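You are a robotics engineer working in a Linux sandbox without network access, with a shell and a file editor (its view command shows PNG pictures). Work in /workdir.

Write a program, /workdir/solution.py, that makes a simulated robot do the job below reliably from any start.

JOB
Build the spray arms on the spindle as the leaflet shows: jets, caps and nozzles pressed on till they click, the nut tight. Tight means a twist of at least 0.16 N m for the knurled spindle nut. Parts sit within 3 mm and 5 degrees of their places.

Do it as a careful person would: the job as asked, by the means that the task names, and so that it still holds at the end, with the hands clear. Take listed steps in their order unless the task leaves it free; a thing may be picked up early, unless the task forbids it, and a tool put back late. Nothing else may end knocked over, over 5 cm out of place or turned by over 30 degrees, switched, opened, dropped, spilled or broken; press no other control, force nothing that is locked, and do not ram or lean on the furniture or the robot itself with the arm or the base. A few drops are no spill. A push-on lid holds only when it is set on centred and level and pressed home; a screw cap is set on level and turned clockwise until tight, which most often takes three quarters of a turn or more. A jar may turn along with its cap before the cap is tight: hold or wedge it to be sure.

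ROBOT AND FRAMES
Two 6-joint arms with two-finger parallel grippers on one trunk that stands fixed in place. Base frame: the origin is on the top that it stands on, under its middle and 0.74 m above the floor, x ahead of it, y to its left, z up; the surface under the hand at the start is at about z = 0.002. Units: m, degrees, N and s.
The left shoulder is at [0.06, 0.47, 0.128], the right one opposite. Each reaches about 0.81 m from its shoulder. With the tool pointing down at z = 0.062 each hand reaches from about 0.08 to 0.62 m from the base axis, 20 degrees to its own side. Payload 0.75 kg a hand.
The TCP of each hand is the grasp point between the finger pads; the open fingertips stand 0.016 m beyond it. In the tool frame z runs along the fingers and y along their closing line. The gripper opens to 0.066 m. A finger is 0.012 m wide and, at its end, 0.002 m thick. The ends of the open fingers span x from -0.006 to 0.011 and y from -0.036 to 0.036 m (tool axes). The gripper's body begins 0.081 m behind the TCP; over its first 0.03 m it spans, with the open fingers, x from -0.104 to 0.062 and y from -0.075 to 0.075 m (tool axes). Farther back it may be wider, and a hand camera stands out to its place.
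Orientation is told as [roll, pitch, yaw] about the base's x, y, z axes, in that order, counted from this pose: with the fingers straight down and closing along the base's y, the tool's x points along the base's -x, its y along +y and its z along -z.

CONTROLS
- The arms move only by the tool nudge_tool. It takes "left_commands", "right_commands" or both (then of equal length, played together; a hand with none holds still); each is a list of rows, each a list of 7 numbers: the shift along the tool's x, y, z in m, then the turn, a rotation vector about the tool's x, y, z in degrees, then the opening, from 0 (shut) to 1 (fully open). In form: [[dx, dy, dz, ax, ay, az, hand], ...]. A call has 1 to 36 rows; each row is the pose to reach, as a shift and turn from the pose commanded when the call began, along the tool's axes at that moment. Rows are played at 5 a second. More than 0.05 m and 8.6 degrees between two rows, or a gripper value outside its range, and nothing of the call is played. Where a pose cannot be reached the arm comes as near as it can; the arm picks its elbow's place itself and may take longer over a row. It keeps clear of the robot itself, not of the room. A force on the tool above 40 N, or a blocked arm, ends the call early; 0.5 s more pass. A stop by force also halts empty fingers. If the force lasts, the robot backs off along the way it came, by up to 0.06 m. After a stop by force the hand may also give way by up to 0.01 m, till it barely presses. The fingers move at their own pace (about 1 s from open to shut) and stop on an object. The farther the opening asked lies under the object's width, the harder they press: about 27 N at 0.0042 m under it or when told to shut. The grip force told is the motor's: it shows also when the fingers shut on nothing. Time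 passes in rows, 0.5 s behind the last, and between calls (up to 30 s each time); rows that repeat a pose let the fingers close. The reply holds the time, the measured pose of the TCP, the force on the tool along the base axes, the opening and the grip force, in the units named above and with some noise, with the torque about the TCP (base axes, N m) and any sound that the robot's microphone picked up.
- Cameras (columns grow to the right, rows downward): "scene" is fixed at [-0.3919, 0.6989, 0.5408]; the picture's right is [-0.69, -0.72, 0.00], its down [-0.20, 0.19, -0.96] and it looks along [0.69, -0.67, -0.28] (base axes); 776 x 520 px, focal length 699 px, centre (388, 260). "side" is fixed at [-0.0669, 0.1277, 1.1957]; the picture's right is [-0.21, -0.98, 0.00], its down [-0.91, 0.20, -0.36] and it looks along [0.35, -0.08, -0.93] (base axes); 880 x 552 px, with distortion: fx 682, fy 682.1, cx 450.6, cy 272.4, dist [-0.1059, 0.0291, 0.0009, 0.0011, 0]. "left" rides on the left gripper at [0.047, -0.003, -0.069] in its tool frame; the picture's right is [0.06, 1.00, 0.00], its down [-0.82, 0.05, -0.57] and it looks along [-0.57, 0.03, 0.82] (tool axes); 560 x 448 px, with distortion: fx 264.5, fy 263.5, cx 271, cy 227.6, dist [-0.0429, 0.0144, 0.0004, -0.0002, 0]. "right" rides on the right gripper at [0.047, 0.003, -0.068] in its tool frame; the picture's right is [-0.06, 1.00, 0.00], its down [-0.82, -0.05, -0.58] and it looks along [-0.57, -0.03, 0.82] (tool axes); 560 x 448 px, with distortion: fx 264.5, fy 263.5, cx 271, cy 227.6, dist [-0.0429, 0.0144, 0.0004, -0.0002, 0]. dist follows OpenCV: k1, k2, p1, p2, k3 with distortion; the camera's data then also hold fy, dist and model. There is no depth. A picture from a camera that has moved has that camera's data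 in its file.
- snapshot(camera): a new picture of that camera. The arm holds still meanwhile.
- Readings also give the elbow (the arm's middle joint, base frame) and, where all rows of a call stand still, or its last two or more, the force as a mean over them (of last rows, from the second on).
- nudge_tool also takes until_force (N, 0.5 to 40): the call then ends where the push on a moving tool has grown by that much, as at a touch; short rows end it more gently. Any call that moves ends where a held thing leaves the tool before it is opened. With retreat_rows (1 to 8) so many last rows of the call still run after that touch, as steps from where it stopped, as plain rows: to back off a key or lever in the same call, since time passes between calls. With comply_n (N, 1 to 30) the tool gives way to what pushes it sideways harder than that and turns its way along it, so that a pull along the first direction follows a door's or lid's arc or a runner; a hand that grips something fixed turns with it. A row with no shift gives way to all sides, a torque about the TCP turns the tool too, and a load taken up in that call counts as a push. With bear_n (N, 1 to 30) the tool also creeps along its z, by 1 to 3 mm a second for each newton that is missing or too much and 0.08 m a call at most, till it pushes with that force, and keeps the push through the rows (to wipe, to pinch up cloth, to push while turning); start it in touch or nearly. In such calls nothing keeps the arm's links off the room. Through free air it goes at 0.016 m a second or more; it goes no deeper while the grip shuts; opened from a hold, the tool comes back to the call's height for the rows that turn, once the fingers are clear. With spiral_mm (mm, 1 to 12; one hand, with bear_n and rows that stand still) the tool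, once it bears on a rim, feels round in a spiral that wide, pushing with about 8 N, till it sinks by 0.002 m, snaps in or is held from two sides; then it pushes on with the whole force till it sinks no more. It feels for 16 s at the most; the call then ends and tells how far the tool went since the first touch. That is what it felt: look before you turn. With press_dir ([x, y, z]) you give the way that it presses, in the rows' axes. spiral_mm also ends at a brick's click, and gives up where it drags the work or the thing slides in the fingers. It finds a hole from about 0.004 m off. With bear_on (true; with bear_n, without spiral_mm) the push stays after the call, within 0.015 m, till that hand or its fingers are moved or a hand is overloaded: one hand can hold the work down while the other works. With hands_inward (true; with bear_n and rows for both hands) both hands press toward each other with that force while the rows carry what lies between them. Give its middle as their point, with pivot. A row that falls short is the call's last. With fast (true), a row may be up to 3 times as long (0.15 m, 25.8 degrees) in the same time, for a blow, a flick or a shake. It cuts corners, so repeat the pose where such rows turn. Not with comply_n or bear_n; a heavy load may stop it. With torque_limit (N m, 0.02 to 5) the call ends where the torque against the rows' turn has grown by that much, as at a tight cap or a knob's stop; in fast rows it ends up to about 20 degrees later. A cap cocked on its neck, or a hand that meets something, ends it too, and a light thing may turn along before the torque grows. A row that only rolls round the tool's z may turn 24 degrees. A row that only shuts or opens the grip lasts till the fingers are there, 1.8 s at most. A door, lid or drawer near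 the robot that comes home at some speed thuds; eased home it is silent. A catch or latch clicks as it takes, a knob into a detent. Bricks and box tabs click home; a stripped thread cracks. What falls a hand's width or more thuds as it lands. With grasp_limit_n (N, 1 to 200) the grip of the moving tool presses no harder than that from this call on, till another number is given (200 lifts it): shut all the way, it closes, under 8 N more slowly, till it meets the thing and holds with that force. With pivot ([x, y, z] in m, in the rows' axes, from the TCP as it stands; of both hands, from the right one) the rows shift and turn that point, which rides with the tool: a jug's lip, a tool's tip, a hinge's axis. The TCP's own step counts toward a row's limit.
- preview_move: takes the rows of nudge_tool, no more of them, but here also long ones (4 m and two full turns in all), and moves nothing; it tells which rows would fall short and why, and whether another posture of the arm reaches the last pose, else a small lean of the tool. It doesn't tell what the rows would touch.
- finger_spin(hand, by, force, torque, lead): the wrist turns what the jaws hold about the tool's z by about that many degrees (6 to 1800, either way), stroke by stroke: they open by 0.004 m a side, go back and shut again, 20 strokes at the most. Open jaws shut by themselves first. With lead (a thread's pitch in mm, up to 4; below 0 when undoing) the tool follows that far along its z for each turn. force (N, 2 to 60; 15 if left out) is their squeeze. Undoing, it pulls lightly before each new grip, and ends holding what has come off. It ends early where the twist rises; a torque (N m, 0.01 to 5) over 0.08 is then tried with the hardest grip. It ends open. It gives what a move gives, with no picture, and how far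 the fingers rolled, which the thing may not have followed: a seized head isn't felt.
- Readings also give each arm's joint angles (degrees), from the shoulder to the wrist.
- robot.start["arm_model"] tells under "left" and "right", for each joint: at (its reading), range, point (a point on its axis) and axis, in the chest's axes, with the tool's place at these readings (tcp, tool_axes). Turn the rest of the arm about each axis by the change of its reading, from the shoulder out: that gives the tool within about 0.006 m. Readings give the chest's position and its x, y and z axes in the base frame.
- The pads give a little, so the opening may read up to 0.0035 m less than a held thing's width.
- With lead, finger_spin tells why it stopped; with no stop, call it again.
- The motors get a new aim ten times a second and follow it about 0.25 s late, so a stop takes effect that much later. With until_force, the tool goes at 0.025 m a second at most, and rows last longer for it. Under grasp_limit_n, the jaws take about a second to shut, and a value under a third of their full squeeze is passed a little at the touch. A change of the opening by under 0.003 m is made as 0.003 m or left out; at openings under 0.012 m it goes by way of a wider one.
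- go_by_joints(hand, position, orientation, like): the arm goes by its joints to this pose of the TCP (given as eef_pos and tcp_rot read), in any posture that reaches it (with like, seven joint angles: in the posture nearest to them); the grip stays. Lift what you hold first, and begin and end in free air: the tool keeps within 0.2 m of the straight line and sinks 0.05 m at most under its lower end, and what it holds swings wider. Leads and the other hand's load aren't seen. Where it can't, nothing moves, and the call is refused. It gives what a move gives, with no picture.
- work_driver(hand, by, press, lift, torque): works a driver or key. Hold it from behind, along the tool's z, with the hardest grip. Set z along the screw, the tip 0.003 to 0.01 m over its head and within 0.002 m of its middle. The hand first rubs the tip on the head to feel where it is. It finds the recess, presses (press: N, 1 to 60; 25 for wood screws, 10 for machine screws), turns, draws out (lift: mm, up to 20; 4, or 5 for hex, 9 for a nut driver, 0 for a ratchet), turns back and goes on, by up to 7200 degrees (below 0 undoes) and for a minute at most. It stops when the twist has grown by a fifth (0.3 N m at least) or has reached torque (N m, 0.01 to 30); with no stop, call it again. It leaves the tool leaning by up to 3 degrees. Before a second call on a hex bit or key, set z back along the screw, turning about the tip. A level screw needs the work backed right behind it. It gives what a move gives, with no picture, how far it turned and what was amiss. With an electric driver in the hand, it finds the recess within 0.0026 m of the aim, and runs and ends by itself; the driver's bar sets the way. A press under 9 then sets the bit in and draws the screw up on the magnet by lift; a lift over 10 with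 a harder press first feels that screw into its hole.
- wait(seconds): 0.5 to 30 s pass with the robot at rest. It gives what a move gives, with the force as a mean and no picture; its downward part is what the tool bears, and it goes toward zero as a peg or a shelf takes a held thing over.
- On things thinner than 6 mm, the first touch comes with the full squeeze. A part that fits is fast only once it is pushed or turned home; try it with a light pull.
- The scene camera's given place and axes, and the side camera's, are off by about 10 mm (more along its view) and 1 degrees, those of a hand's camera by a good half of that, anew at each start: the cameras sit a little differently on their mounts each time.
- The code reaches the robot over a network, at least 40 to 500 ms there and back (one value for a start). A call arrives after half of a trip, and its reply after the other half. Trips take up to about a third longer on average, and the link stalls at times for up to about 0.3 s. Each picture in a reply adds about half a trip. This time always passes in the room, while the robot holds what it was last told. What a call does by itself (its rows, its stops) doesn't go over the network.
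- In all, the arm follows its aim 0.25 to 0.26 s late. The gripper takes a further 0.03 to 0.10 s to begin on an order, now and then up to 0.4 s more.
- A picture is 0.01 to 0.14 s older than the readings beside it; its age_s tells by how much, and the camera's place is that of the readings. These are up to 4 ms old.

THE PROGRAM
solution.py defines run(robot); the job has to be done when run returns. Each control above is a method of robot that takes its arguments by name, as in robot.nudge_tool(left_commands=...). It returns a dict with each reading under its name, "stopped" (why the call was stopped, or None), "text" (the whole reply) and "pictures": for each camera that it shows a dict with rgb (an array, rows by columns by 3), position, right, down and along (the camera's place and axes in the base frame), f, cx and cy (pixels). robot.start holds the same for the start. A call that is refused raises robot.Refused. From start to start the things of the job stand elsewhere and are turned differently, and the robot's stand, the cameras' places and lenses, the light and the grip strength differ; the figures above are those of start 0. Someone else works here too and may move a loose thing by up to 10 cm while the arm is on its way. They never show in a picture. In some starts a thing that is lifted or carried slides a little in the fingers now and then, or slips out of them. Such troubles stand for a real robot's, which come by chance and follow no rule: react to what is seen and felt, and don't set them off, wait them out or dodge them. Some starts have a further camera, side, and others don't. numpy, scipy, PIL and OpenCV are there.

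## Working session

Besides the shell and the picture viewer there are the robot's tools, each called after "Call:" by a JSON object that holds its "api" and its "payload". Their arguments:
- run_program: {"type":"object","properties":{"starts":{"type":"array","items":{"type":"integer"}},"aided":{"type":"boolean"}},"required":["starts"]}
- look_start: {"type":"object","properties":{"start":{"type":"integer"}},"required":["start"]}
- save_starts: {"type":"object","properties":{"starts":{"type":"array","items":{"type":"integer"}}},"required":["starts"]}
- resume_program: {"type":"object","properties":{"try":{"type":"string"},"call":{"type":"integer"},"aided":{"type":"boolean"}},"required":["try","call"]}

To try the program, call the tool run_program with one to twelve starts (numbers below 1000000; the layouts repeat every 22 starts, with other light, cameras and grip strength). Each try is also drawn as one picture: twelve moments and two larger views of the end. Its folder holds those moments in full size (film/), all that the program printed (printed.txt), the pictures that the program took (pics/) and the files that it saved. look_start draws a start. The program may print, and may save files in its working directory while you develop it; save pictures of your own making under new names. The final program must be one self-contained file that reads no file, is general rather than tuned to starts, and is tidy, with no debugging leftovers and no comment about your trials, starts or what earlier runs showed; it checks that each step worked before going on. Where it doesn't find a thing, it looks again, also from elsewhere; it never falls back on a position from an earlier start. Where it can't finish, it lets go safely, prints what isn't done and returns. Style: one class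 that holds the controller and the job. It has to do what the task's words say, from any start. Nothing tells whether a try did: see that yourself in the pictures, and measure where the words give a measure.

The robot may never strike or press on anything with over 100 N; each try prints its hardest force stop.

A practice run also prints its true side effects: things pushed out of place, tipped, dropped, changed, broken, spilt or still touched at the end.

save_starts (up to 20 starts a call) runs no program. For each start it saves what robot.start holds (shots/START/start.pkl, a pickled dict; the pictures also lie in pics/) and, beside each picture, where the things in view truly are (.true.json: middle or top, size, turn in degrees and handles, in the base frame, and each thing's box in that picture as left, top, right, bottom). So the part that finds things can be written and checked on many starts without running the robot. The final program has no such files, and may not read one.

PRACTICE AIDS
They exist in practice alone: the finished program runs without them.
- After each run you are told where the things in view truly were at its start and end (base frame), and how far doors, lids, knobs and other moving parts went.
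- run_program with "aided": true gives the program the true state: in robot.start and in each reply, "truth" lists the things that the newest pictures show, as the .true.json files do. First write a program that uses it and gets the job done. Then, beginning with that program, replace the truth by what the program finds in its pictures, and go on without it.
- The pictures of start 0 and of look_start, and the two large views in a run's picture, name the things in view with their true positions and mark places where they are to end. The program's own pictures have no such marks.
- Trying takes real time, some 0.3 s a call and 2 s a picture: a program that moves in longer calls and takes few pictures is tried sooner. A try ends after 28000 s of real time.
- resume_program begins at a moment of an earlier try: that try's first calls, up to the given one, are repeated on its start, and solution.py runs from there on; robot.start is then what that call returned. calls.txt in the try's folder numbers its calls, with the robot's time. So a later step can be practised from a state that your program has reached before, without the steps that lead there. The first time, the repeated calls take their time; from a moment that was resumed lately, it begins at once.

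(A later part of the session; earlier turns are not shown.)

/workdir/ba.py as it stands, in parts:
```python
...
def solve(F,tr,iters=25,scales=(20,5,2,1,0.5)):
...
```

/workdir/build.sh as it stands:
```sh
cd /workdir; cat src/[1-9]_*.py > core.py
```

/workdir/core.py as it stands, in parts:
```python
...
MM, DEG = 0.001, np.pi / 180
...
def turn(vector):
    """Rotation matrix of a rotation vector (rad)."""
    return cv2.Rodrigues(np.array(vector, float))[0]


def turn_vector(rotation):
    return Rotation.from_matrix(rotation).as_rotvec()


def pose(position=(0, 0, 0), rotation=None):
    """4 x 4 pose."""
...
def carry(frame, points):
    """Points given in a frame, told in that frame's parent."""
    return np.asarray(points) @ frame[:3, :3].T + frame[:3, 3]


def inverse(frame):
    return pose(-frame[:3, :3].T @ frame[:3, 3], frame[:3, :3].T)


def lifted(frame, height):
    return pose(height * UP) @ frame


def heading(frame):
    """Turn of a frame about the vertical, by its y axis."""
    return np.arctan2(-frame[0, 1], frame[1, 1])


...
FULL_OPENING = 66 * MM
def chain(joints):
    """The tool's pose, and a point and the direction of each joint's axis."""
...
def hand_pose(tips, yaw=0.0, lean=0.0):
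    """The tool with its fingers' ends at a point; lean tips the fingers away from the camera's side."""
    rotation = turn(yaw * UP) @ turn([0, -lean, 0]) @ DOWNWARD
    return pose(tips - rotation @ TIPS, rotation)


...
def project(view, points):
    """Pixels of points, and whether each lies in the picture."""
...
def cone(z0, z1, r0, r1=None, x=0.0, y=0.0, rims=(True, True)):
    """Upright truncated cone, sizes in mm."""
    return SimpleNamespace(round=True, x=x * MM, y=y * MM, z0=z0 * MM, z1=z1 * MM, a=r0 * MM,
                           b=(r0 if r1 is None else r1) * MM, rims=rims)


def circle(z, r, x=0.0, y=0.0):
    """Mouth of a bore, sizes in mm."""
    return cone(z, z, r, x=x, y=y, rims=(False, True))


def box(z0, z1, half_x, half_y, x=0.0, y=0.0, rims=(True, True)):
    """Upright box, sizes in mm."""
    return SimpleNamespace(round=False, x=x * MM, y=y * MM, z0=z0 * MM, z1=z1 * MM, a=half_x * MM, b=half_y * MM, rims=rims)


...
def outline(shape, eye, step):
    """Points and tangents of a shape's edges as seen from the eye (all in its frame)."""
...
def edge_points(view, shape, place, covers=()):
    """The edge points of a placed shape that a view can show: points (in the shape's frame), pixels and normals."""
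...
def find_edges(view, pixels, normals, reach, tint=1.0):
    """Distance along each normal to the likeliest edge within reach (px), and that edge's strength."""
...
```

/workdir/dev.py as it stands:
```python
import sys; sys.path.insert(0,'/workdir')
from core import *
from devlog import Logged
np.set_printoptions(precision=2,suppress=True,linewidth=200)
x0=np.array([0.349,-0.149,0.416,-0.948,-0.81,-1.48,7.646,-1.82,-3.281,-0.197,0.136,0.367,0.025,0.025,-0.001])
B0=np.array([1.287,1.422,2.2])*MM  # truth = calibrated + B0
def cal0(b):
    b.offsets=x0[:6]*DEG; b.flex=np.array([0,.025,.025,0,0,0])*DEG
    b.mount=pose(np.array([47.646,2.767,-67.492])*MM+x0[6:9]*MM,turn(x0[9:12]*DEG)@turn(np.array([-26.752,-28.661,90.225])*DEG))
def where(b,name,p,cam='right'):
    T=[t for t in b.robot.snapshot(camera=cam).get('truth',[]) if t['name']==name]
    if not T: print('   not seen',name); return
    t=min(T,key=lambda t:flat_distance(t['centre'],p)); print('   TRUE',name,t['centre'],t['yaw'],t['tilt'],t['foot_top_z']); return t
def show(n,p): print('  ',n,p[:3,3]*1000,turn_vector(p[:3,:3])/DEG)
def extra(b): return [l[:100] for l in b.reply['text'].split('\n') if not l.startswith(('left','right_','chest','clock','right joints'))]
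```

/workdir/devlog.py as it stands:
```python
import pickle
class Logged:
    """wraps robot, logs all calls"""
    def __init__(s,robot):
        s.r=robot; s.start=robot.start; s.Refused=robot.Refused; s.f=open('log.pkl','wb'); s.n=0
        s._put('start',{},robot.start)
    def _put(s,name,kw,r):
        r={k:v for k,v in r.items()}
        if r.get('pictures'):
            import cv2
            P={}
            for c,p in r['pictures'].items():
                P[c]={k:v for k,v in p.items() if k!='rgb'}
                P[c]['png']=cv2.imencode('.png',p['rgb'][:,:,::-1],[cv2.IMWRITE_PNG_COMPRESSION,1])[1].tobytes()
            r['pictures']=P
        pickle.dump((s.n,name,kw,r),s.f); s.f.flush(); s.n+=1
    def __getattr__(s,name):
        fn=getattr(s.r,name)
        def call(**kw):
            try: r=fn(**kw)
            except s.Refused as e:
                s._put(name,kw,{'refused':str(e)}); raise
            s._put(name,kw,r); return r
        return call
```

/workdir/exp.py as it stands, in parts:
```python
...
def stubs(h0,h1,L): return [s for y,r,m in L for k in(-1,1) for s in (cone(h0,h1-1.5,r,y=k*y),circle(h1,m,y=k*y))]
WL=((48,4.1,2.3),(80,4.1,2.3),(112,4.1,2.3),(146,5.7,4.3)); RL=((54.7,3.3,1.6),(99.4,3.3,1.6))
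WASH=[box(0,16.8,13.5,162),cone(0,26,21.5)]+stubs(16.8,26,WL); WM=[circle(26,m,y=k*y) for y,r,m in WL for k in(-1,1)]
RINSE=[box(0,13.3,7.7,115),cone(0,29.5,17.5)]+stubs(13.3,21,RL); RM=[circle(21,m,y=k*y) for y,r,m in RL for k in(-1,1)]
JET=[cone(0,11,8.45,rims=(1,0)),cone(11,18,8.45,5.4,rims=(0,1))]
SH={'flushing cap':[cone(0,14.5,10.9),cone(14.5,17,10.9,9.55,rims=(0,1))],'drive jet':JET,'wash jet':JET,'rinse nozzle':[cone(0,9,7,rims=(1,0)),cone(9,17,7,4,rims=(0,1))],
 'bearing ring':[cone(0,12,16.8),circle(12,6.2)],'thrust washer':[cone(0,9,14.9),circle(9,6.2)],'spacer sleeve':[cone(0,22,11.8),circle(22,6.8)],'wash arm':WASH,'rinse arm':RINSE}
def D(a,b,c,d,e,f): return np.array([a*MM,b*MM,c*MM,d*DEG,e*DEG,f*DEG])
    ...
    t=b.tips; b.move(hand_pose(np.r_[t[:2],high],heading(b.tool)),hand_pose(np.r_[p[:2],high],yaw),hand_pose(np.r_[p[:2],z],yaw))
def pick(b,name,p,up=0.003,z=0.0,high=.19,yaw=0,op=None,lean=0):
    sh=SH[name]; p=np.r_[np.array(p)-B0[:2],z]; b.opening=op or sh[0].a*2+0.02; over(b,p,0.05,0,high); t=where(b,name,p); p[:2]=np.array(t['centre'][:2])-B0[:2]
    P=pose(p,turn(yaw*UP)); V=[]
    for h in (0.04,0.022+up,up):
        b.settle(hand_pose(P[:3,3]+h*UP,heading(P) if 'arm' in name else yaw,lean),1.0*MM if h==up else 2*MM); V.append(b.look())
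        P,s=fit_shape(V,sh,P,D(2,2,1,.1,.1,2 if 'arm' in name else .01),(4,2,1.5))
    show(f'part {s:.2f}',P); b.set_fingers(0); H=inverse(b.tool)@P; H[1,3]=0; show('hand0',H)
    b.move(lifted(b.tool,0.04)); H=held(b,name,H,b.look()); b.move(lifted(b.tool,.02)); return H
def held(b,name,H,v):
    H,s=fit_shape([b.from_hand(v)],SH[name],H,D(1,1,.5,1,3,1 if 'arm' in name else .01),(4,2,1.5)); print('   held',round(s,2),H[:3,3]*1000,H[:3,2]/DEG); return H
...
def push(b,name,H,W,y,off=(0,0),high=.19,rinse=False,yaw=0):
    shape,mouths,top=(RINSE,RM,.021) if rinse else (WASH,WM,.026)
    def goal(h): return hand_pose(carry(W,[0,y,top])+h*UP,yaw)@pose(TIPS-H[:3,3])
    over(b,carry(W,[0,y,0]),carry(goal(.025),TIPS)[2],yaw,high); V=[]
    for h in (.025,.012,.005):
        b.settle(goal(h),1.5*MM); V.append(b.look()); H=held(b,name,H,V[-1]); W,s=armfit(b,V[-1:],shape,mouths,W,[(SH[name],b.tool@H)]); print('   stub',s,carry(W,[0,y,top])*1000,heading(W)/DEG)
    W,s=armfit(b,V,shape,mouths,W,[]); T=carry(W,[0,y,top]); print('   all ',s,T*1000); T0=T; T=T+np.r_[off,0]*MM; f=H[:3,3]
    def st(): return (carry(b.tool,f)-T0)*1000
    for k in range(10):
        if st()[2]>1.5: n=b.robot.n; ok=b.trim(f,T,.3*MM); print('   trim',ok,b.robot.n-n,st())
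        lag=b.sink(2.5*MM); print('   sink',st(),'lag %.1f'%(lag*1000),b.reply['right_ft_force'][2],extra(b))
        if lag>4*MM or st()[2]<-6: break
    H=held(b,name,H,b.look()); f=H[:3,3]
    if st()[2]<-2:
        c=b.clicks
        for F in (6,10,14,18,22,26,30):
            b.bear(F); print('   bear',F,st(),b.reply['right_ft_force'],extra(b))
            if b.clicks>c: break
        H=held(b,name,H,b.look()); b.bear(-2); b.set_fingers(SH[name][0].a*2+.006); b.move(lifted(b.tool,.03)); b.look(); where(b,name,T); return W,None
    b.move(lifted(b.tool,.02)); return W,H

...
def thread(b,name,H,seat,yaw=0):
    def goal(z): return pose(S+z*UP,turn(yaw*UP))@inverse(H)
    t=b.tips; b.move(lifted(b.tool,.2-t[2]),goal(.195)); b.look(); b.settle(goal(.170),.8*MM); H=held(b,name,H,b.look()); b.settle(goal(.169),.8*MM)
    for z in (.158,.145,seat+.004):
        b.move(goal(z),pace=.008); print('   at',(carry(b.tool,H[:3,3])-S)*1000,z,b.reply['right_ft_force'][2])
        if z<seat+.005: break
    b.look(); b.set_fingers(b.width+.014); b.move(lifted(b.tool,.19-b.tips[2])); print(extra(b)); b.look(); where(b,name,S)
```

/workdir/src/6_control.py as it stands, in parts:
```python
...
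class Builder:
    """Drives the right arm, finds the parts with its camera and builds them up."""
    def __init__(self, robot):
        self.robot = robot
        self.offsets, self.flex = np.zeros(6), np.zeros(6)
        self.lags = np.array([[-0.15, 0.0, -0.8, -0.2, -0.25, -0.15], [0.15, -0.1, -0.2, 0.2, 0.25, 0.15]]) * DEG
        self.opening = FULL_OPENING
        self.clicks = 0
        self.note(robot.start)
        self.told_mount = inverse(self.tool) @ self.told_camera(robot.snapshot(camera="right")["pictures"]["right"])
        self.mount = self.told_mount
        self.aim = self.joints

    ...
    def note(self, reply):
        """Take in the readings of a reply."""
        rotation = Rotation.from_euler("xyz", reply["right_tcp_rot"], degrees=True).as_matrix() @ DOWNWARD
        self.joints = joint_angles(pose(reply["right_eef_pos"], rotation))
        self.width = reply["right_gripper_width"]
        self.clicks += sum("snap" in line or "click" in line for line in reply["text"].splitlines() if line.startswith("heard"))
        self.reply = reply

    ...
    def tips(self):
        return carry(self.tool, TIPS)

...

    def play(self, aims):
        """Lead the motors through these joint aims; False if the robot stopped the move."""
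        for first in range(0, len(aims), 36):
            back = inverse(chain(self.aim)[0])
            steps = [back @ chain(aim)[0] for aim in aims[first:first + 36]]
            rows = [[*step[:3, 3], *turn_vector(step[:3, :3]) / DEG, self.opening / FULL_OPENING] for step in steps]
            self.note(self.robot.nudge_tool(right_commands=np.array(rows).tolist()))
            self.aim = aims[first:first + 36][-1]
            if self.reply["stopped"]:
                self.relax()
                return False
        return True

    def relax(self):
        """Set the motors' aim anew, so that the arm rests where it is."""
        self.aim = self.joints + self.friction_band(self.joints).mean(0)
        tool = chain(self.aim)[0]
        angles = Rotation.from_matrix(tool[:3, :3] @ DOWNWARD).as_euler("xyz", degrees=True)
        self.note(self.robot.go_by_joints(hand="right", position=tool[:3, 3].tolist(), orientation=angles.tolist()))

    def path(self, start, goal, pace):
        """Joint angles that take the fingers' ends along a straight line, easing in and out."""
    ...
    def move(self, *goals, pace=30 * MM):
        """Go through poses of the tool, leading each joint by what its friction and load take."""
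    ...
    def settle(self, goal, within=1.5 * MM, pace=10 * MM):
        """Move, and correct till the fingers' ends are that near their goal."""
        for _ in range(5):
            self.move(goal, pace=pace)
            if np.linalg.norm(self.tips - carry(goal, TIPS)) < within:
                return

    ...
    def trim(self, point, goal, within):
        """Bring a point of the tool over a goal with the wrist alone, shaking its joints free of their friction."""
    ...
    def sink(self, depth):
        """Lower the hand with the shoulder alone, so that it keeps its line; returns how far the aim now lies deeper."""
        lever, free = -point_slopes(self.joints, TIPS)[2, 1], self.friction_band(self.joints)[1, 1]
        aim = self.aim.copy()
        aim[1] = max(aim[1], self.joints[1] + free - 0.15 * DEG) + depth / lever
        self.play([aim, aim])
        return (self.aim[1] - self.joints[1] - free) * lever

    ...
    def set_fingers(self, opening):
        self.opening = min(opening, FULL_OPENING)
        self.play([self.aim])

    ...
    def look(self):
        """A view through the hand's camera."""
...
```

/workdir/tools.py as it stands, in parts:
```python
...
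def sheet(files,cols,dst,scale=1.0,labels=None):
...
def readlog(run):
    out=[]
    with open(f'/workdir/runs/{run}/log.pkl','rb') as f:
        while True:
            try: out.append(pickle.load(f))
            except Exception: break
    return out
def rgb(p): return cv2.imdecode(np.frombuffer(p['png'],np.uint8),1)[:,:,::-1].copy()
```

View /workdir/tmp/a.png

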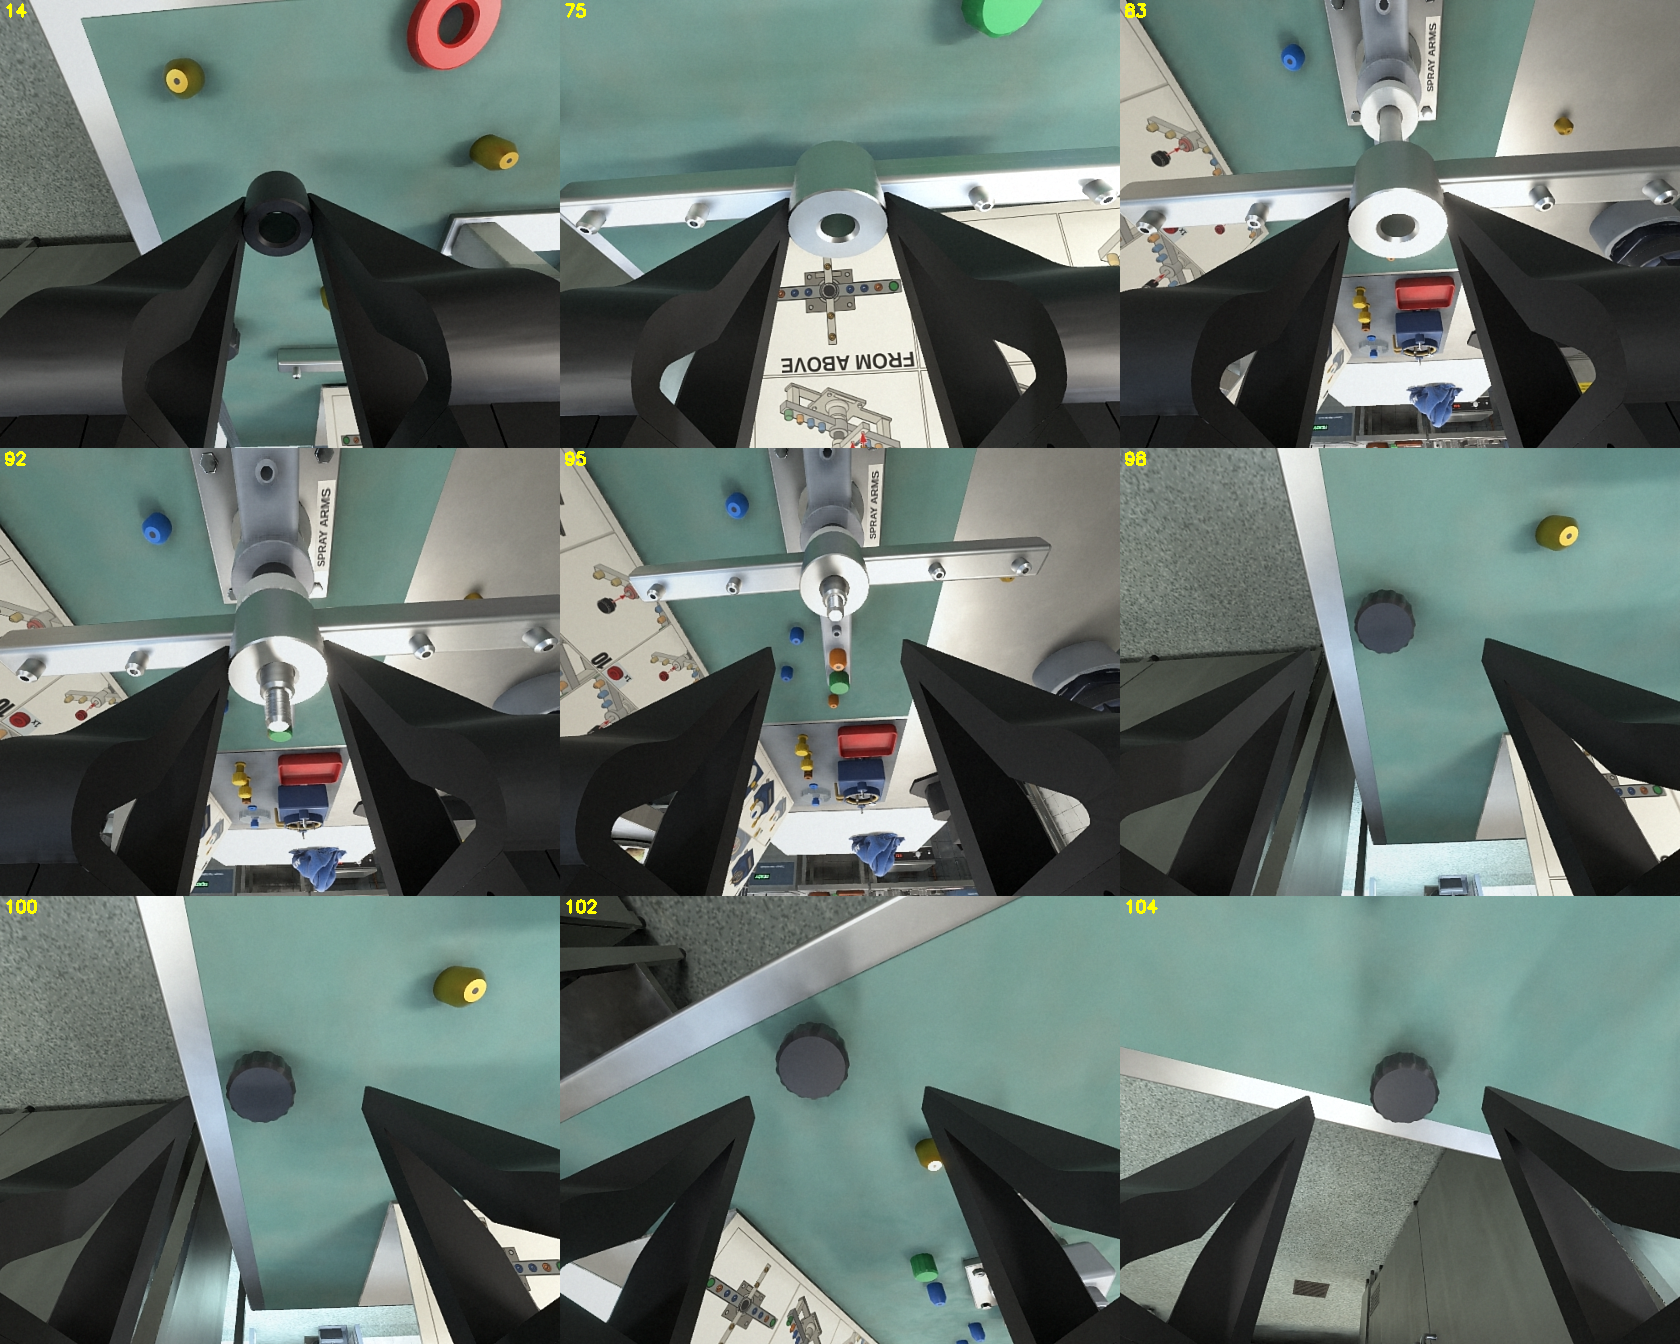

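```bash
cd /workdir; cat > off.py <<'EOF'
# offline helpers: rebuild views from a log
from dev import *
from tools import readlog,rgb,sheet,truth
from scipy.spatial import cKDTree
class Replay:
    Refused=Exception
    def __init__(s,run):
        s.L=readlog(run); s.start=s.L[0][3]; s.cur=next(r for n,name,kw,r in s.L if r.get('pictures') and 'right' in r['pictures'])
    def snapshot(s,camera):
        p=dict(s.cur['pictures']['right']); p['rgb']=rgb(p); return {'pictures':{'right':p}}
def views(run,cal=cal0,only=None):
    R=Replay(run); b=Builder(R); cal(b); V={}
    for n,name,kw,r in R.L:
        if 'right_eef_pos' in r: b.note(r)
        if r.get('pictures') and 'right' in r['pictures'] and (only is None or n in only): R.cur=r; V[n]=b.look(); V[n].n=n; V[n].tool=b.tool
    return b,V
def at(x,y,z,yaw=0): return pose(np.array([x,y,z])/1000,turn([0,0,yaw*DEG]))
def dimfit(fn,x0,views,names,reaches=(4,3,2,1.5,1.5),tint=1.0,covers=()):
    x=np.array(x0,float)
    for reach in reaches:
        obs=[]; sh,pl=fn(x)
        for v in views:
            P,uv,nn=edge_points(v,sh,pl,covers)
            if len(P)<5: continue
            d,s=find_edges(v,uv,nn,reach,tint); J=[]; eye=carry(inverse(pl),v.camera[:3,3])
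            for k in range(len(x)):
                y=x.copy(); y[k]+=0.002; sh2,pl2=fn(y)
                P2,_=outline(sh2,carry(inverse(pl2),v.camera[:3,3]),3*np.linalg.norm(eye)/v.lens[0,0])
                dd,ii=cKDTree(P2).query(P); j=((project(v,carry(pl2,P2[ii]))[0]-uv)*nn).sum(1)/0.002; j[dd>2e-5]=0; J.append(j)
            obs.append((np.array(J).T,d,np.clip(s/10,0,1)*(s>2)))
        J,d,w=[np.concatenate(a) for a in zip(*obs)]; dx=np.zeros(len(x))
        for it in range(8):
            W=w/(1+((d-J@dx)/(reach/4))**2); H=J.T@(J*W[:,None])+np.eye(len(x))*0.3; dx=np.linalg.solve(H,J.T@(W*d))
        x+=dx
    print(' '.join('%s=%.2f'%(n,a) for n,a in zip(names.split(),x)),'inl',round(((abs(d-J@dx)<.7)&(w>0)).mean(),2),len(d))
    return x
def overlay(v,items,s=4,size=None,pad=8):
    im=cv2.resize(v.rgb[:,:,::-1],None,fx=s,fy=s,interpolation=cv2.INTER_CUBIC).copy(); U=[]
    for sh,pl in items:
        P,uv,nn=edge_points(v,sh,pl); U.append(uv)
        for u in uv: cv2.circle(im,tuple(((u+.5)*s).astype(int)),1,(255,0,255),-1)
    U=np.vstack(U)
    if len(U):
        a=np.maximum(U.min(0)-pad,0); b=U.max(0)+pad; im=im[int(a[1]*s):int(b[1]*s),int(a[0]*s):int(b[0]*s)]
    if size: k=min(size[0]/im.shape[1],size[1]/im.shape[0]); im=cv2.resize(im,None,fx=k,fy=k,interpolation=cv2.INTER_AREA if k<1 else cv2.INTER_CUBIC)
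    return im
def ground(v,uv,z):
    x=cv2.undistortPoints(np.array([[uv]],float),v.lens,v.dist)[0,0]; d=v.camera[:3,:3]@np.r_[x,1]; return v.camera[:3,3]+d*(z-v.camera[2,3])/d[2]
EOF
cat > t4.py <<'EOF'
from off import *
b,V=views('016_start0'); p=ground(V[100],(261,195),.014)*1000; print(p)
def c(x):
    X,Y,Z,r,h,r2,h2=x; return [cone(0,h,r),cone(h,h2,r,r2,rims=(0,1))],at(X,Y,Z)
W=[V[k] for k in (98,100,102,104)]
y=dimfit(c,[p[0],p[1],0,15,12,13.5,14],W,'X Y Z r h r2 h2',(8,6,4,3,2,1.5))
ims=[overlay(v,[c(y)],6,(400,400)) for v in W]
def r(x):
    X,Y,Z,yaw,hx,hy,hb,R,H,Rb,a,c,r,m,hs=x
    return [box(0,hb,hx,hy),cone(0,H,R),circle(H,Rb)]+[s for y in (a,-a,c,-c) for s in (cone(hb,hs-1.5,r,y=y),circle(hs,m,y=y))],at(X,Y,Z,yaw)
W=[V[k] for k in (65,67,69,72)]
y=dimfit(r,[474,-368.5,-.3,-2.3,7.7,115,13.3,17.5,29.5,6.5,54.7,99.4,3.3,1.6,21],W,'X Y Z yaw hx hy hb R H Rb a c r m hs')
sheet([np.hstack([cv2.resize(i,(400,400)) for i in ims]),overlay(W[0],[r(y)],4,(1600,500)),overlay(W[3],[r(y)],4,(1600,500))],1,'tmp/a.png')
EOF
python3 t4.py
```

```text
[ 427.7 -527.6   14. ]
X=425.88 Y=-527.63 Z=7.64 r=15.66 h=12.27 r2=14.05 h2=15.36 inl 0.74 522
X=473.15 Y=-368.44 Z=0.23 yaw=-2.22 hx=7.32 hy=112.93 hb=13.58 R=17.12 H=29.64 Rb=7.53 a=53.97 c=98.22 r=3.38 m=1.34 hs=22.80 inl 0.71 1535
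```

View /workdir/tmp/a.png

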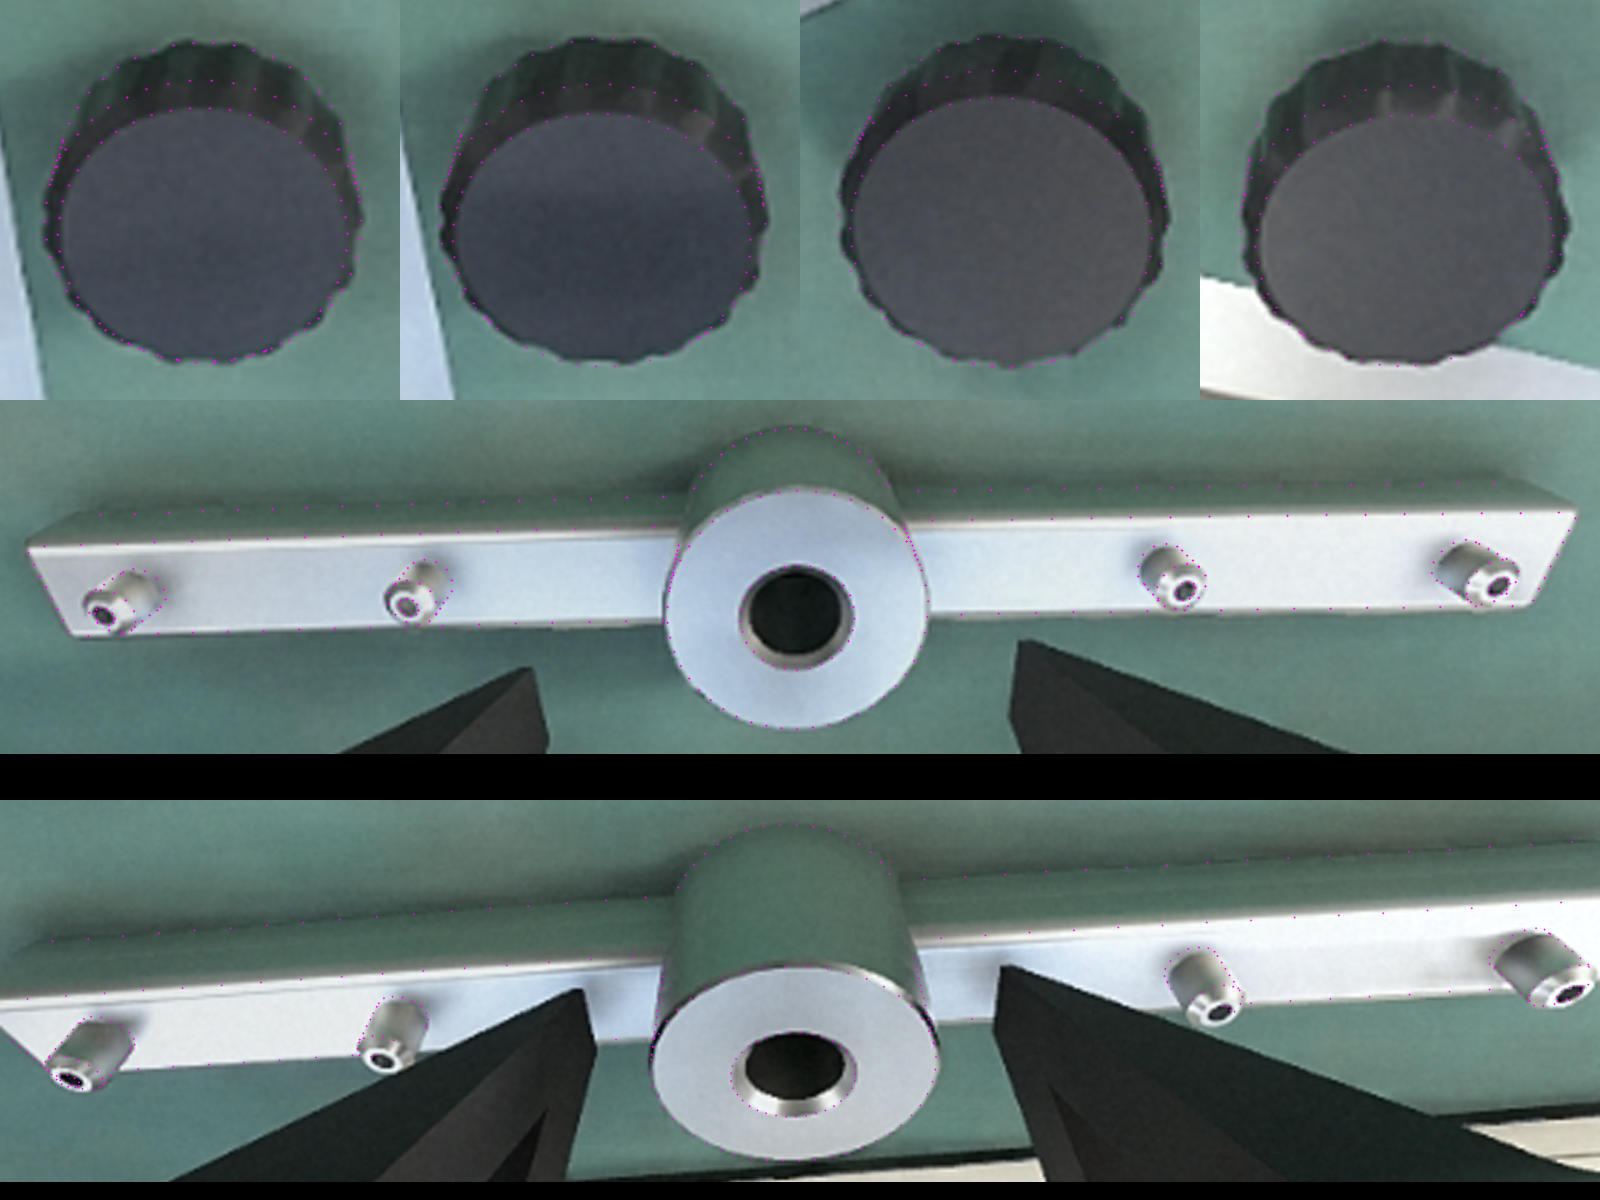

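```bash
cd /workdir; python3 - <<'EOF'
s=open('exp.py').read()
s=s.replace("RL=((54.7,3.3,1.6),(99.4,3.3,1.6))","RL=((54,3.4,1.35),(98,3.4,1.35))").replace("RINSE=[box(0,13.3,7.7,115),cone(0,29.5,17.5)]+stubs(13.3,21,RL); RM=[circle(21,","RINSE=[box(0,13.8,7.3,113),cone(0,30,17.1)]+stubs(13.8,23,RL); RM=[circle(23,").replace("(RINSE,RM,.021)","(RINSE,RM,.023)")
s=s.replace("(6,10,14,18,22,26,30)","(8,12,16,20,24,28)")
open('exp.py','w').write(s)
EOF
cat > solution.py <<'EOF'
import sys; sys.path.insert(0,'/workdir')
from exp import *
def run(robot):
    b=Builder(Logged(robot)); cal0(b); b.opening=b.width; b.relax()
    b.move(hand_pose(np.array([.37,-.528,.1]),0,30*DEG),hand_pose(np.array([.39,-.528,.015]),0,45*DEG)); b.look(); b.move(hand_pose(np.array([.39,-.5,.1]),0))
    W=pose(S+.112*UP,turn(90*DEG*UP))
    for p,y in (([.389,-.442],-.098),([.289,-.369],.054)):
        H=pick(b,'rinse nozzle',p,up=.002); W,H=push(b,'rinse nozzle',H,W,y,rinse=True); where(b,'rinse arm',S)
        if H is not None: return
    H=pick(b,'thrust washer',[.236,-.405],up=.002); thread(b,'thrust washer',H,.142)
EOF
```

```text
(no output)
```

Call:
{"api": "resume_program", "payload": {"try": "016_start0", "call": 315, "aided": true}}

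```text
start 0: the program crashed; ended at 359 s after 3 calls; force stops 0; side effects: none; picture: runs/017_start0/film.png
truly, at the start (base frame, m): bearing ring middle [0.211, -0.231, 0.007], turned -126.0 degrees; wash arm middle [0.475, -0.066, 0.015], turned -91.0 degrees; spacer sleeve middle [0.293, -0.477, 0.013], turned -52.0 degrees; bearing ring middle [0.238, -0.326, 0.008], turned 7.0 degrees; rinse arm middle [0.475, -0.368, 0.017], turned -92.0 degrees; thrust washer middle [0.236, -0.405, 0.007], turned 174.0 degrees; drive jet middle [0.211, -0.075, 0.009], turned 97.0 degrees; wash jet middle [0.394, -0.095, 0.011], turned 148.0 degrees; wash jet middle [0.303, -0.006, 0.011], turned -33.0 degrees; wash jet middle [0.419, -0.028, 0.011], turned 136.0 degrees; wash jet middle [0.421, -0.24, 0.011], turned 100.0 degrees; drive jet middle [0.357, 0.043, 0.011], turned 156.0 degrees; flushing cap middle [0.422, -0.303, 0.01], turned -104.0 degrees; flushing cap middle [0.281, -0.062, 0.01], turned -111.0 degrees; rinse nozzle middle [0.249, -0.512, 0.011], turned -17.0 degrees; rinse nozzle middle [0.163, -0.159, 0.009], turned 106.0 degrees
truly, at the end (base frame, m): bearing ring middle [0.342, -0.23, 0.108], turned -126.0 degrees; wash arm middle [0.342, -0.23, 0.067], turned -91.0 degrees; spacer sleeve middle [0.342, -0.23, 0.091], turned -51.0 degrees; bearing ring middle [0.342, -0.23, 0.048], turned 0.0 degrees; rinse arm middle [0.342, -0.23, 0.129], turned 0.0 degrees; thrust washer middle [0.236, -0.405, 0.007], turned 174.0 degrees; drive jet middle [0.344, -0.118, 0.081], turned 102.0 degrees; wash jet middle [0.394, -0.095, 0.011], turned 148.0 degrees; wash jet middle [0.343, -0.182, 0.081], turned -31.0 degrees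; wash jet middle [0.419, -0.028, 0.011], turned 136.0 degrees; drive jet middle [0.357, 0.043, 0.011], turned 156.0 degrees; flushing cap middle [0.344, -0.084, 0.08], turned -109.0 degrees; rinse nozzle middle [0.249, -0.512, 0.011], turned -17.0 degrees; rinse nozzle middle [0.163, -0.159, 0.009], turned 106.0 degrees; rinse nozzle middle [0.289, -0.369, 0.011], turned 53.0 degrees; rinse nozzle middle [0.389, -0.442, 0.011], turned -51.0 degrees
Traceback (most recent call last):
  File "solution.py", line 5, in run
    b.move(hand_pose(np.array([.37,-.528,.1]),0,30*DEG),hand_pose(np.array([.39,-.528,.015]),0,45*DEG)); b.look(); b.move(hand_pose(np.array([.39,-.5,.1]),0))
    ~~~~~~^^^^^^^^^^^^^^^^^^^^^^^^^^^^^^^^^^^^^^^^^^^^^^^^^^^^^^^^^^^^^^^^^^^^^^^^^^^^^^^^^^^^^^^^^^^^^
  File "/workdir/core.py", line 397, in move
    if not self.play(aims):
           ~~~~~~~~~^^^^^^
  File "/workdir/core.py", line 361, in play
    self.note(self.robot.nudge_tool(right_commands=np.array(rows).tolist()))
              ~~~~~~~~~~~~~~~~~~~~~^^^^^^^^^^^^^^^^^^^^^^^^^^^^^^^^^^^^^^^^
  File "/workdir/devlog.py", line 20, in call
    try: r=fn(**kw)
           ~~^^^^^^
Refused: 1.0015151515151515 is not a number from 0 to 1
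```

```bash
cd /workdir; python3 - <<'EOF'
s=open('src/6_control.py').read()
a=s.index('    def play(self'); b=s.index('    def relax')
s=s[:a]+'''    def play(self, aims):
        """Lead the motors through these joint aims; False if the robot stopped the move."""
        steps = []
        for before, after in zip([self.aim] + aims, aims):
            step = inverse(chain(before)[0]) @ chain(after)[0]
            count = int(max(np.linalg.norm(step[:3, 3]) / (45 * MM), np.linalg.norm(turn_vector(step[:3, :3])) / (8 * DEG))) + 1
            steps += list(np.linspace(before, after, count + 1)[1:])
        while steps:
            batch, steps = steps[:36], steps[36:]
            shifts = [inverse(chain(self.aim)[0]) @ chain(aim)[0] for aim in batch]
            rows = [[*shift[:3, 3], *turn_vector(shift[:3, :3]) / DEG, min(self.opening / FULL_OPENING, 1)] for shift in shifts]
            self.note(self.robot.nudge_tool(right_commands=np.array(rows).tolist()))
            self.aim = batch[-1]
            if self.reply["stopped"]:
                self.relax()
                return False
        return True

'''+s[b:]
s=s.replace("self.opening = min(opening, FULL_OPENING)","self.opening = opening")
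open('src/6_control.py','w').write(s)
EOF
sh build.sh
```

```text
(no output)
```

Call:
{"api": "resume_program", "payload": {"try": "016_start0", "call": 315, "aided": true}}

```text
start 0: the program crashed; ended at 432 s after 51 calls; force stops 1, the hardest at 50 N; side effects: none; picture: runs/018_start0/film.png
truly, at the start (base frame, m): bearing ring middle [0.211, -0.231, 0.007], turned -126.0 degrees; wash arm middle [0.475, -0.066, 0.015], turned -91.0 degrees; spacer sleeve middle [0.293, -0.477, 0.013], turned -52.0 degrees; bearing ring middle [0.238, -0.326, 0.008], turned 7.0 degrees; rinse arm middle [0.475, -0.368, 0.017], turned -92.0 degrees; thrust washer middle [0.236, -0.405, 0.007], turned 174.0 degrees; drive jet middle [0.211, -0.075, 0.009], turned 97.0 degrees; wash jet middle [0.394, -0.095, 0.011], turned 148.0 degrees; wash jet middle [0.303, -0.006, 0.011], turned -33.0 degrees; wash jet middle [0.419, -0.028, 0.011], turned 136.0 degrees; wash jet middle [0.421, -0.24, 0.011], turned 100.0 degrees; drive jet middle [0.357, 0.043, 0.011], turned 156.0 degrees; flushing cap middle [0.422, -0.303, 0.01], turned -104.0 degrees; flushing cap middle [0.281, -0.062, 0.01], turned -111.0 degrees; rinse nozzle middle [0.249, -0.512, 0.011], turned -17.0 degrees; rinse nozzle middle [0.163, -0.159, 0.009], turned 106.0 degrees
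truly, at the end (base frame, m): bearing ring middle [0.342, -0.23, 0.108], turned -115.0 degrees; wash arm middle [0.342, -0.23, 0.067], turned -78.0 degrees; spacer sleeve middle [0.342, -0.23, 0.091], turned -39.0 degrees; bearing ring middle [0.342, -0.23, 0.048], turned 1.0 degrees; rinse arm middle [0.342, -0.23, 0.129], turned 11.0 degrees; thrust washer middle [0.236, -0.405, 0.007], turned 174.0 degrees; drive jet middle [0.32, -0.12, 0.081], turned 114.0 degrees; wash jet middle [0.394, -0.095, 0.011], turned 148.0 degrees; wash jet middle [0.333, -0.183, 0.081], turned -19.0 degrees; wash jet middle [0.419, -0.028, 0.011], turned 136.0 degrees; wash jet middle [0.421, -0.24, 0.011], turned 100.0 degrees; drive jet middle [0.357, 0.043, 0.011], turned 156.0 degrees; flushing cap middle [0.422, -0.303, 0.01], turned -104.0 degrees; flushing cap middle [0.313, -0.087, 0.08], turned -96.0 degrees; rinse nozzle middle [0.439, -0.21, 0.138], turned -7.0 degrees; rinse nozzle middle [0.163, -0.159, 0.009], turned 106.0 degrees
   TRUE rinse nozzle [0.249, -0.512, 0.011] -17.0 0 [0.002, 0.019]
   part 0.89 [ 247.85 -512.58    0.07] [-0.01  0.02 -0.  ]
   hand0 [ 4.01  0.   18.43] [  -0.15 -179.98    0.19]
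   held 0.7 [ 3.95 -0.31 18.5 ] [ -0.73  -0.02 -57.29]
   held 0.64 [ 3.99 -0.4  18.47] [ -0.88   0.23 -57.29]
   stub 0.72 0.90 [ 440.4  -231.55  136.25] 89.89862392583049
   held 0.65 [ 3.99 -0.39 18.43] [ -0.8    0.26 -57.29]
   stub 0.77 1.00 [ 440.32 -231.48  137.75] 89.87522925708221
   held 0.7 [ 4.02 -0.4  18.4 ] [ -0.79   0.29 -57.29]
   stub 0.79 0.80 [ 440.48 -231.36  137.96] 90.02815807675479
   all  0.58 0.57 [ 440.32 -231.5   137.41]
   trim True 2 [-0.16  0.03  4.1 ]
   sink [ 0.27 -0.36  1.81] lag -1.3 -0.7 []
   trim True 1 [0.03 0.17 1.61]
   sink [ 0.02  0.34 -0.98] lag -1.1 1.6 []
   sink [ 0.64 -0.22 -3.37] lag -1.2 1.5 []
   sink [ 0.67 -0.16 -5.26] lag -0.5 1.7 []
   sink [ 0.86 -0.12 -7.34] lag -0.9 0.8 []
   held 0.77 [ 3.58 -0.32 18.31] [  1.87   0.3  -57.26]
   bear 8 [ 1.33  0.19 -9.35] [0.7, 0.4, 12.8] []
   bear 12 [  1.12   0.29 -13.43] [-0.5, -0.1, 15.4] ['heard: snap']
   held 0.74 [ 3.58 -0.37 18.25] [  2.02   0.43 -57.26]
   TRUE rinse nozzle [0.442, -0.23, 0.136] -18.0 3 [0.127, 0.145]
   TRUE rinse arm [0.342, -0.23, 0.129] 0.0 1 [0.112, 0.146]
   TRUE rinse nozzle [0.442, -0.23, 0.136] -18.0 3 [0.127, 0.145]
Traceback (most recent call last):
  File "solution.py", line 8, in run
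    H=pick(b,'rinse nozzle',p,up=.002); W,H=push(b,'rinse nozzle',H,W,y,rinse=True); where(b,'rinse arm',S)
  File "/workdir/exp.py", line 16, in pick
    b.settle(hand_pose(P[:3,3]+h*UP,heading(P) if 'arm' in name else yaw,lean),1.0*MM if h==up else 2*MM); V.append(b.look())
    ~~~~~~~~^^^^^^^^^^^^^^^^^^^^^^^^^^^^^^^^^^^^^^^^^^^^^^^^^^^^^^^^^^^^^^^^^^^^^^^^^^^^^^^^^^^^^^^^^^^^^
  File "/workdir/core.py", line 410, in settle
    self.move(goal, pace=pace)
    ~~~~~~~~~^^^^^^^^^^^^^^^^^
  File "/workdir/core.py", line 403, in move
    raise Trouble("the hand met something")
core.Trouble: the hand met something
```

```bash
cd /workdir; tail -12 runs/018*/calls.txt | tr '\n' ';'; cat > t4.py <<'EOF'
from off import *
b,V=views('018_start0'); v=V[4]; print(V.keys())
ims=[overlay(v,[([cone(7.6,20,15.66),cone(20,23,15.66,14,rims=(0,1))],at(425.9,-527.6,0))],8,(700,700),20)]
ks=list(V)[-6:-3]
ims+=[cv2.resize(V[k].rgb[100:300,170:370,::-1],None,fx=3.5,fy=3.5,interpolation=cv2.INTER_CUBIC) for k in ks[:1]]
sheet(ims,2,'tmp/a.png')
EOF
python3 t4.py
```

```text
355 418.1 s nudge_tool;356 418.3 s snapshot;357 419.8 s nudge_tool;358 421.4 s nudge_tool;359 422.6 s nudge_tool;360 422.8 s snapshot;361 423.2 s snapshot;362 423.5 s snapshot;363 427.8 s nudge_tool;364 428.0 s snapshot;365 431.0 s nudge_tool;366 432.0 s go_by_joints;dict_keys([1, 4, 7, 9, 11, 16, 19, 25, 27, 29, 38, 41, 45, 46, 47, 49])
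```

View /workdir/tmp/a.png

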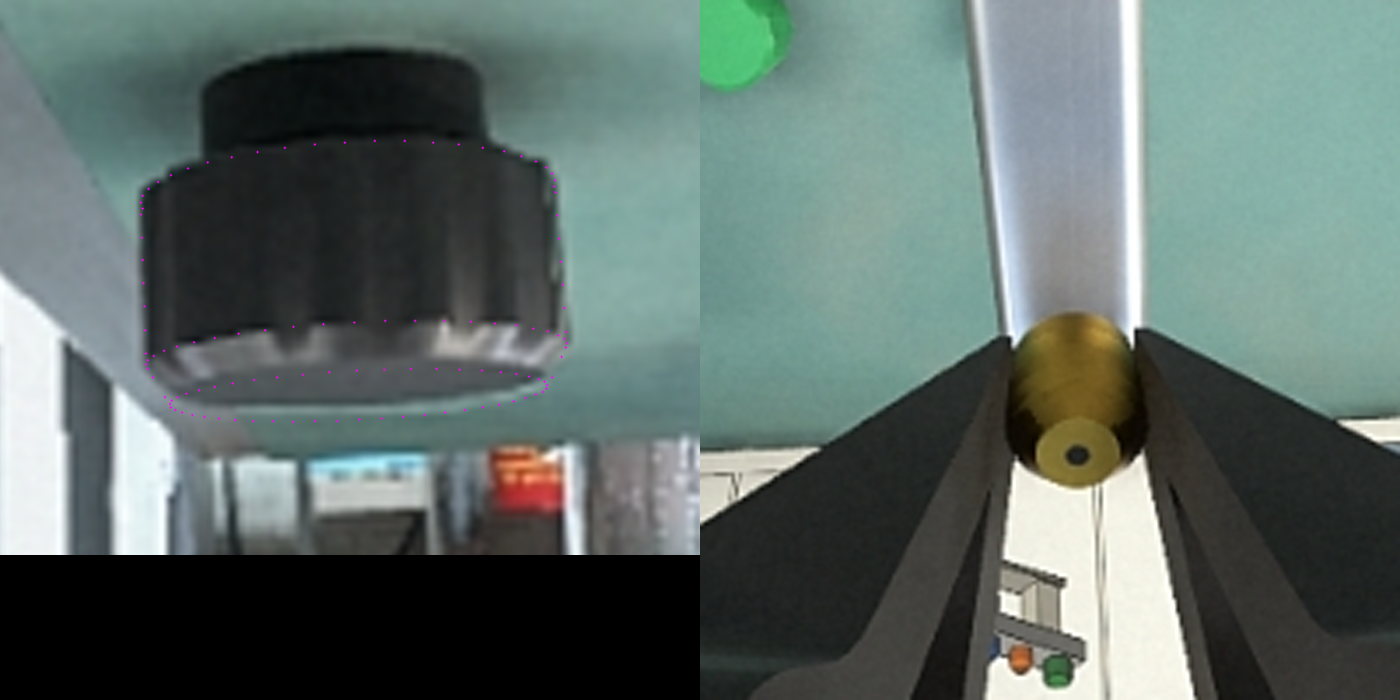

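```bash
cd /workdir
python3 - <<'EOF'
s=open('exp.py').read()
s=s.replace("op=None,lean=0):","op=None,lean=0,dx=0):").replace("t=where(b,name,p); p[:2]=np.array(t['centre'][:2])-B0[:2]","t=where(b,name,p); p[:2]=np.array(t['centre'][:2])-B0[:2] if t else p[:2]").replace("hand_pose(P[:3,3]+h*UP,heading(P)","hand_pose(P[:3,3]+h*UP+[dx,0,0],heading(P)")
s=s.replace("'wash arm':WASH","'nut':[cone(0,8,10.5),cone(8,20,15.7),cone(20,22,15.7,14,rims=(0,1))],'wash arm':WASH")
open('exp.py','w').write(s)
EOF
cat > solution.py <<'EOF'
import sys; sys.path.insert(0,'/workdir')
from exp import *
def run(robot):
    b=Builder(Logged(robot)); cal0(b); b.opening=b.width; b.relax()
    H=pick(b,'thrust washer',[.236,-.405],up=.002); thread(b,'thrust washer',H,.142)
    H=pick(b,'nut',np.array([.4259,-.5276])+B0[:2],up=.008,dx=-.004); f=H[:3,3]; T=S+.166*UP
    def goal(z): return pose(S+z*UP)@inverse(H)
    b.move(lifted(b.tool,.2-b.tips[2]),goal(.195)); b.look(); b.settle(goal(.171),1*MM); H=held(b,'nut',H,b.look())
    def st(): return (carry(b.tool,f)-T)*1000
    for k in range(10):
        if st()[2]>1.5: ok=b.trim(f,T,.3*MM); print('   trim',ok,st())
        lag=b.sink(2.5*MM); print('   sink',st(),'lag %.1f'%(lag*1000),b.reply['right_ft_force'][2],extra(b))
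        if lag>4*MM: break
    H=held(b,'nut',H,b.look()); print(b.robot.n)
    for k in range(3):
        b.note(b.robot.finger_spin(hand='right',by=720,force=15,torque=.25,lead=1.25)); print(st(),b.reply['clock'],b.width,[l for l in b.reply['text'].split('\n') if not l.startswith(('left','right_','chest','clock'))]); b.look(); where(b,'rinse arm',S)
EOF
```

```text
(no output)
```

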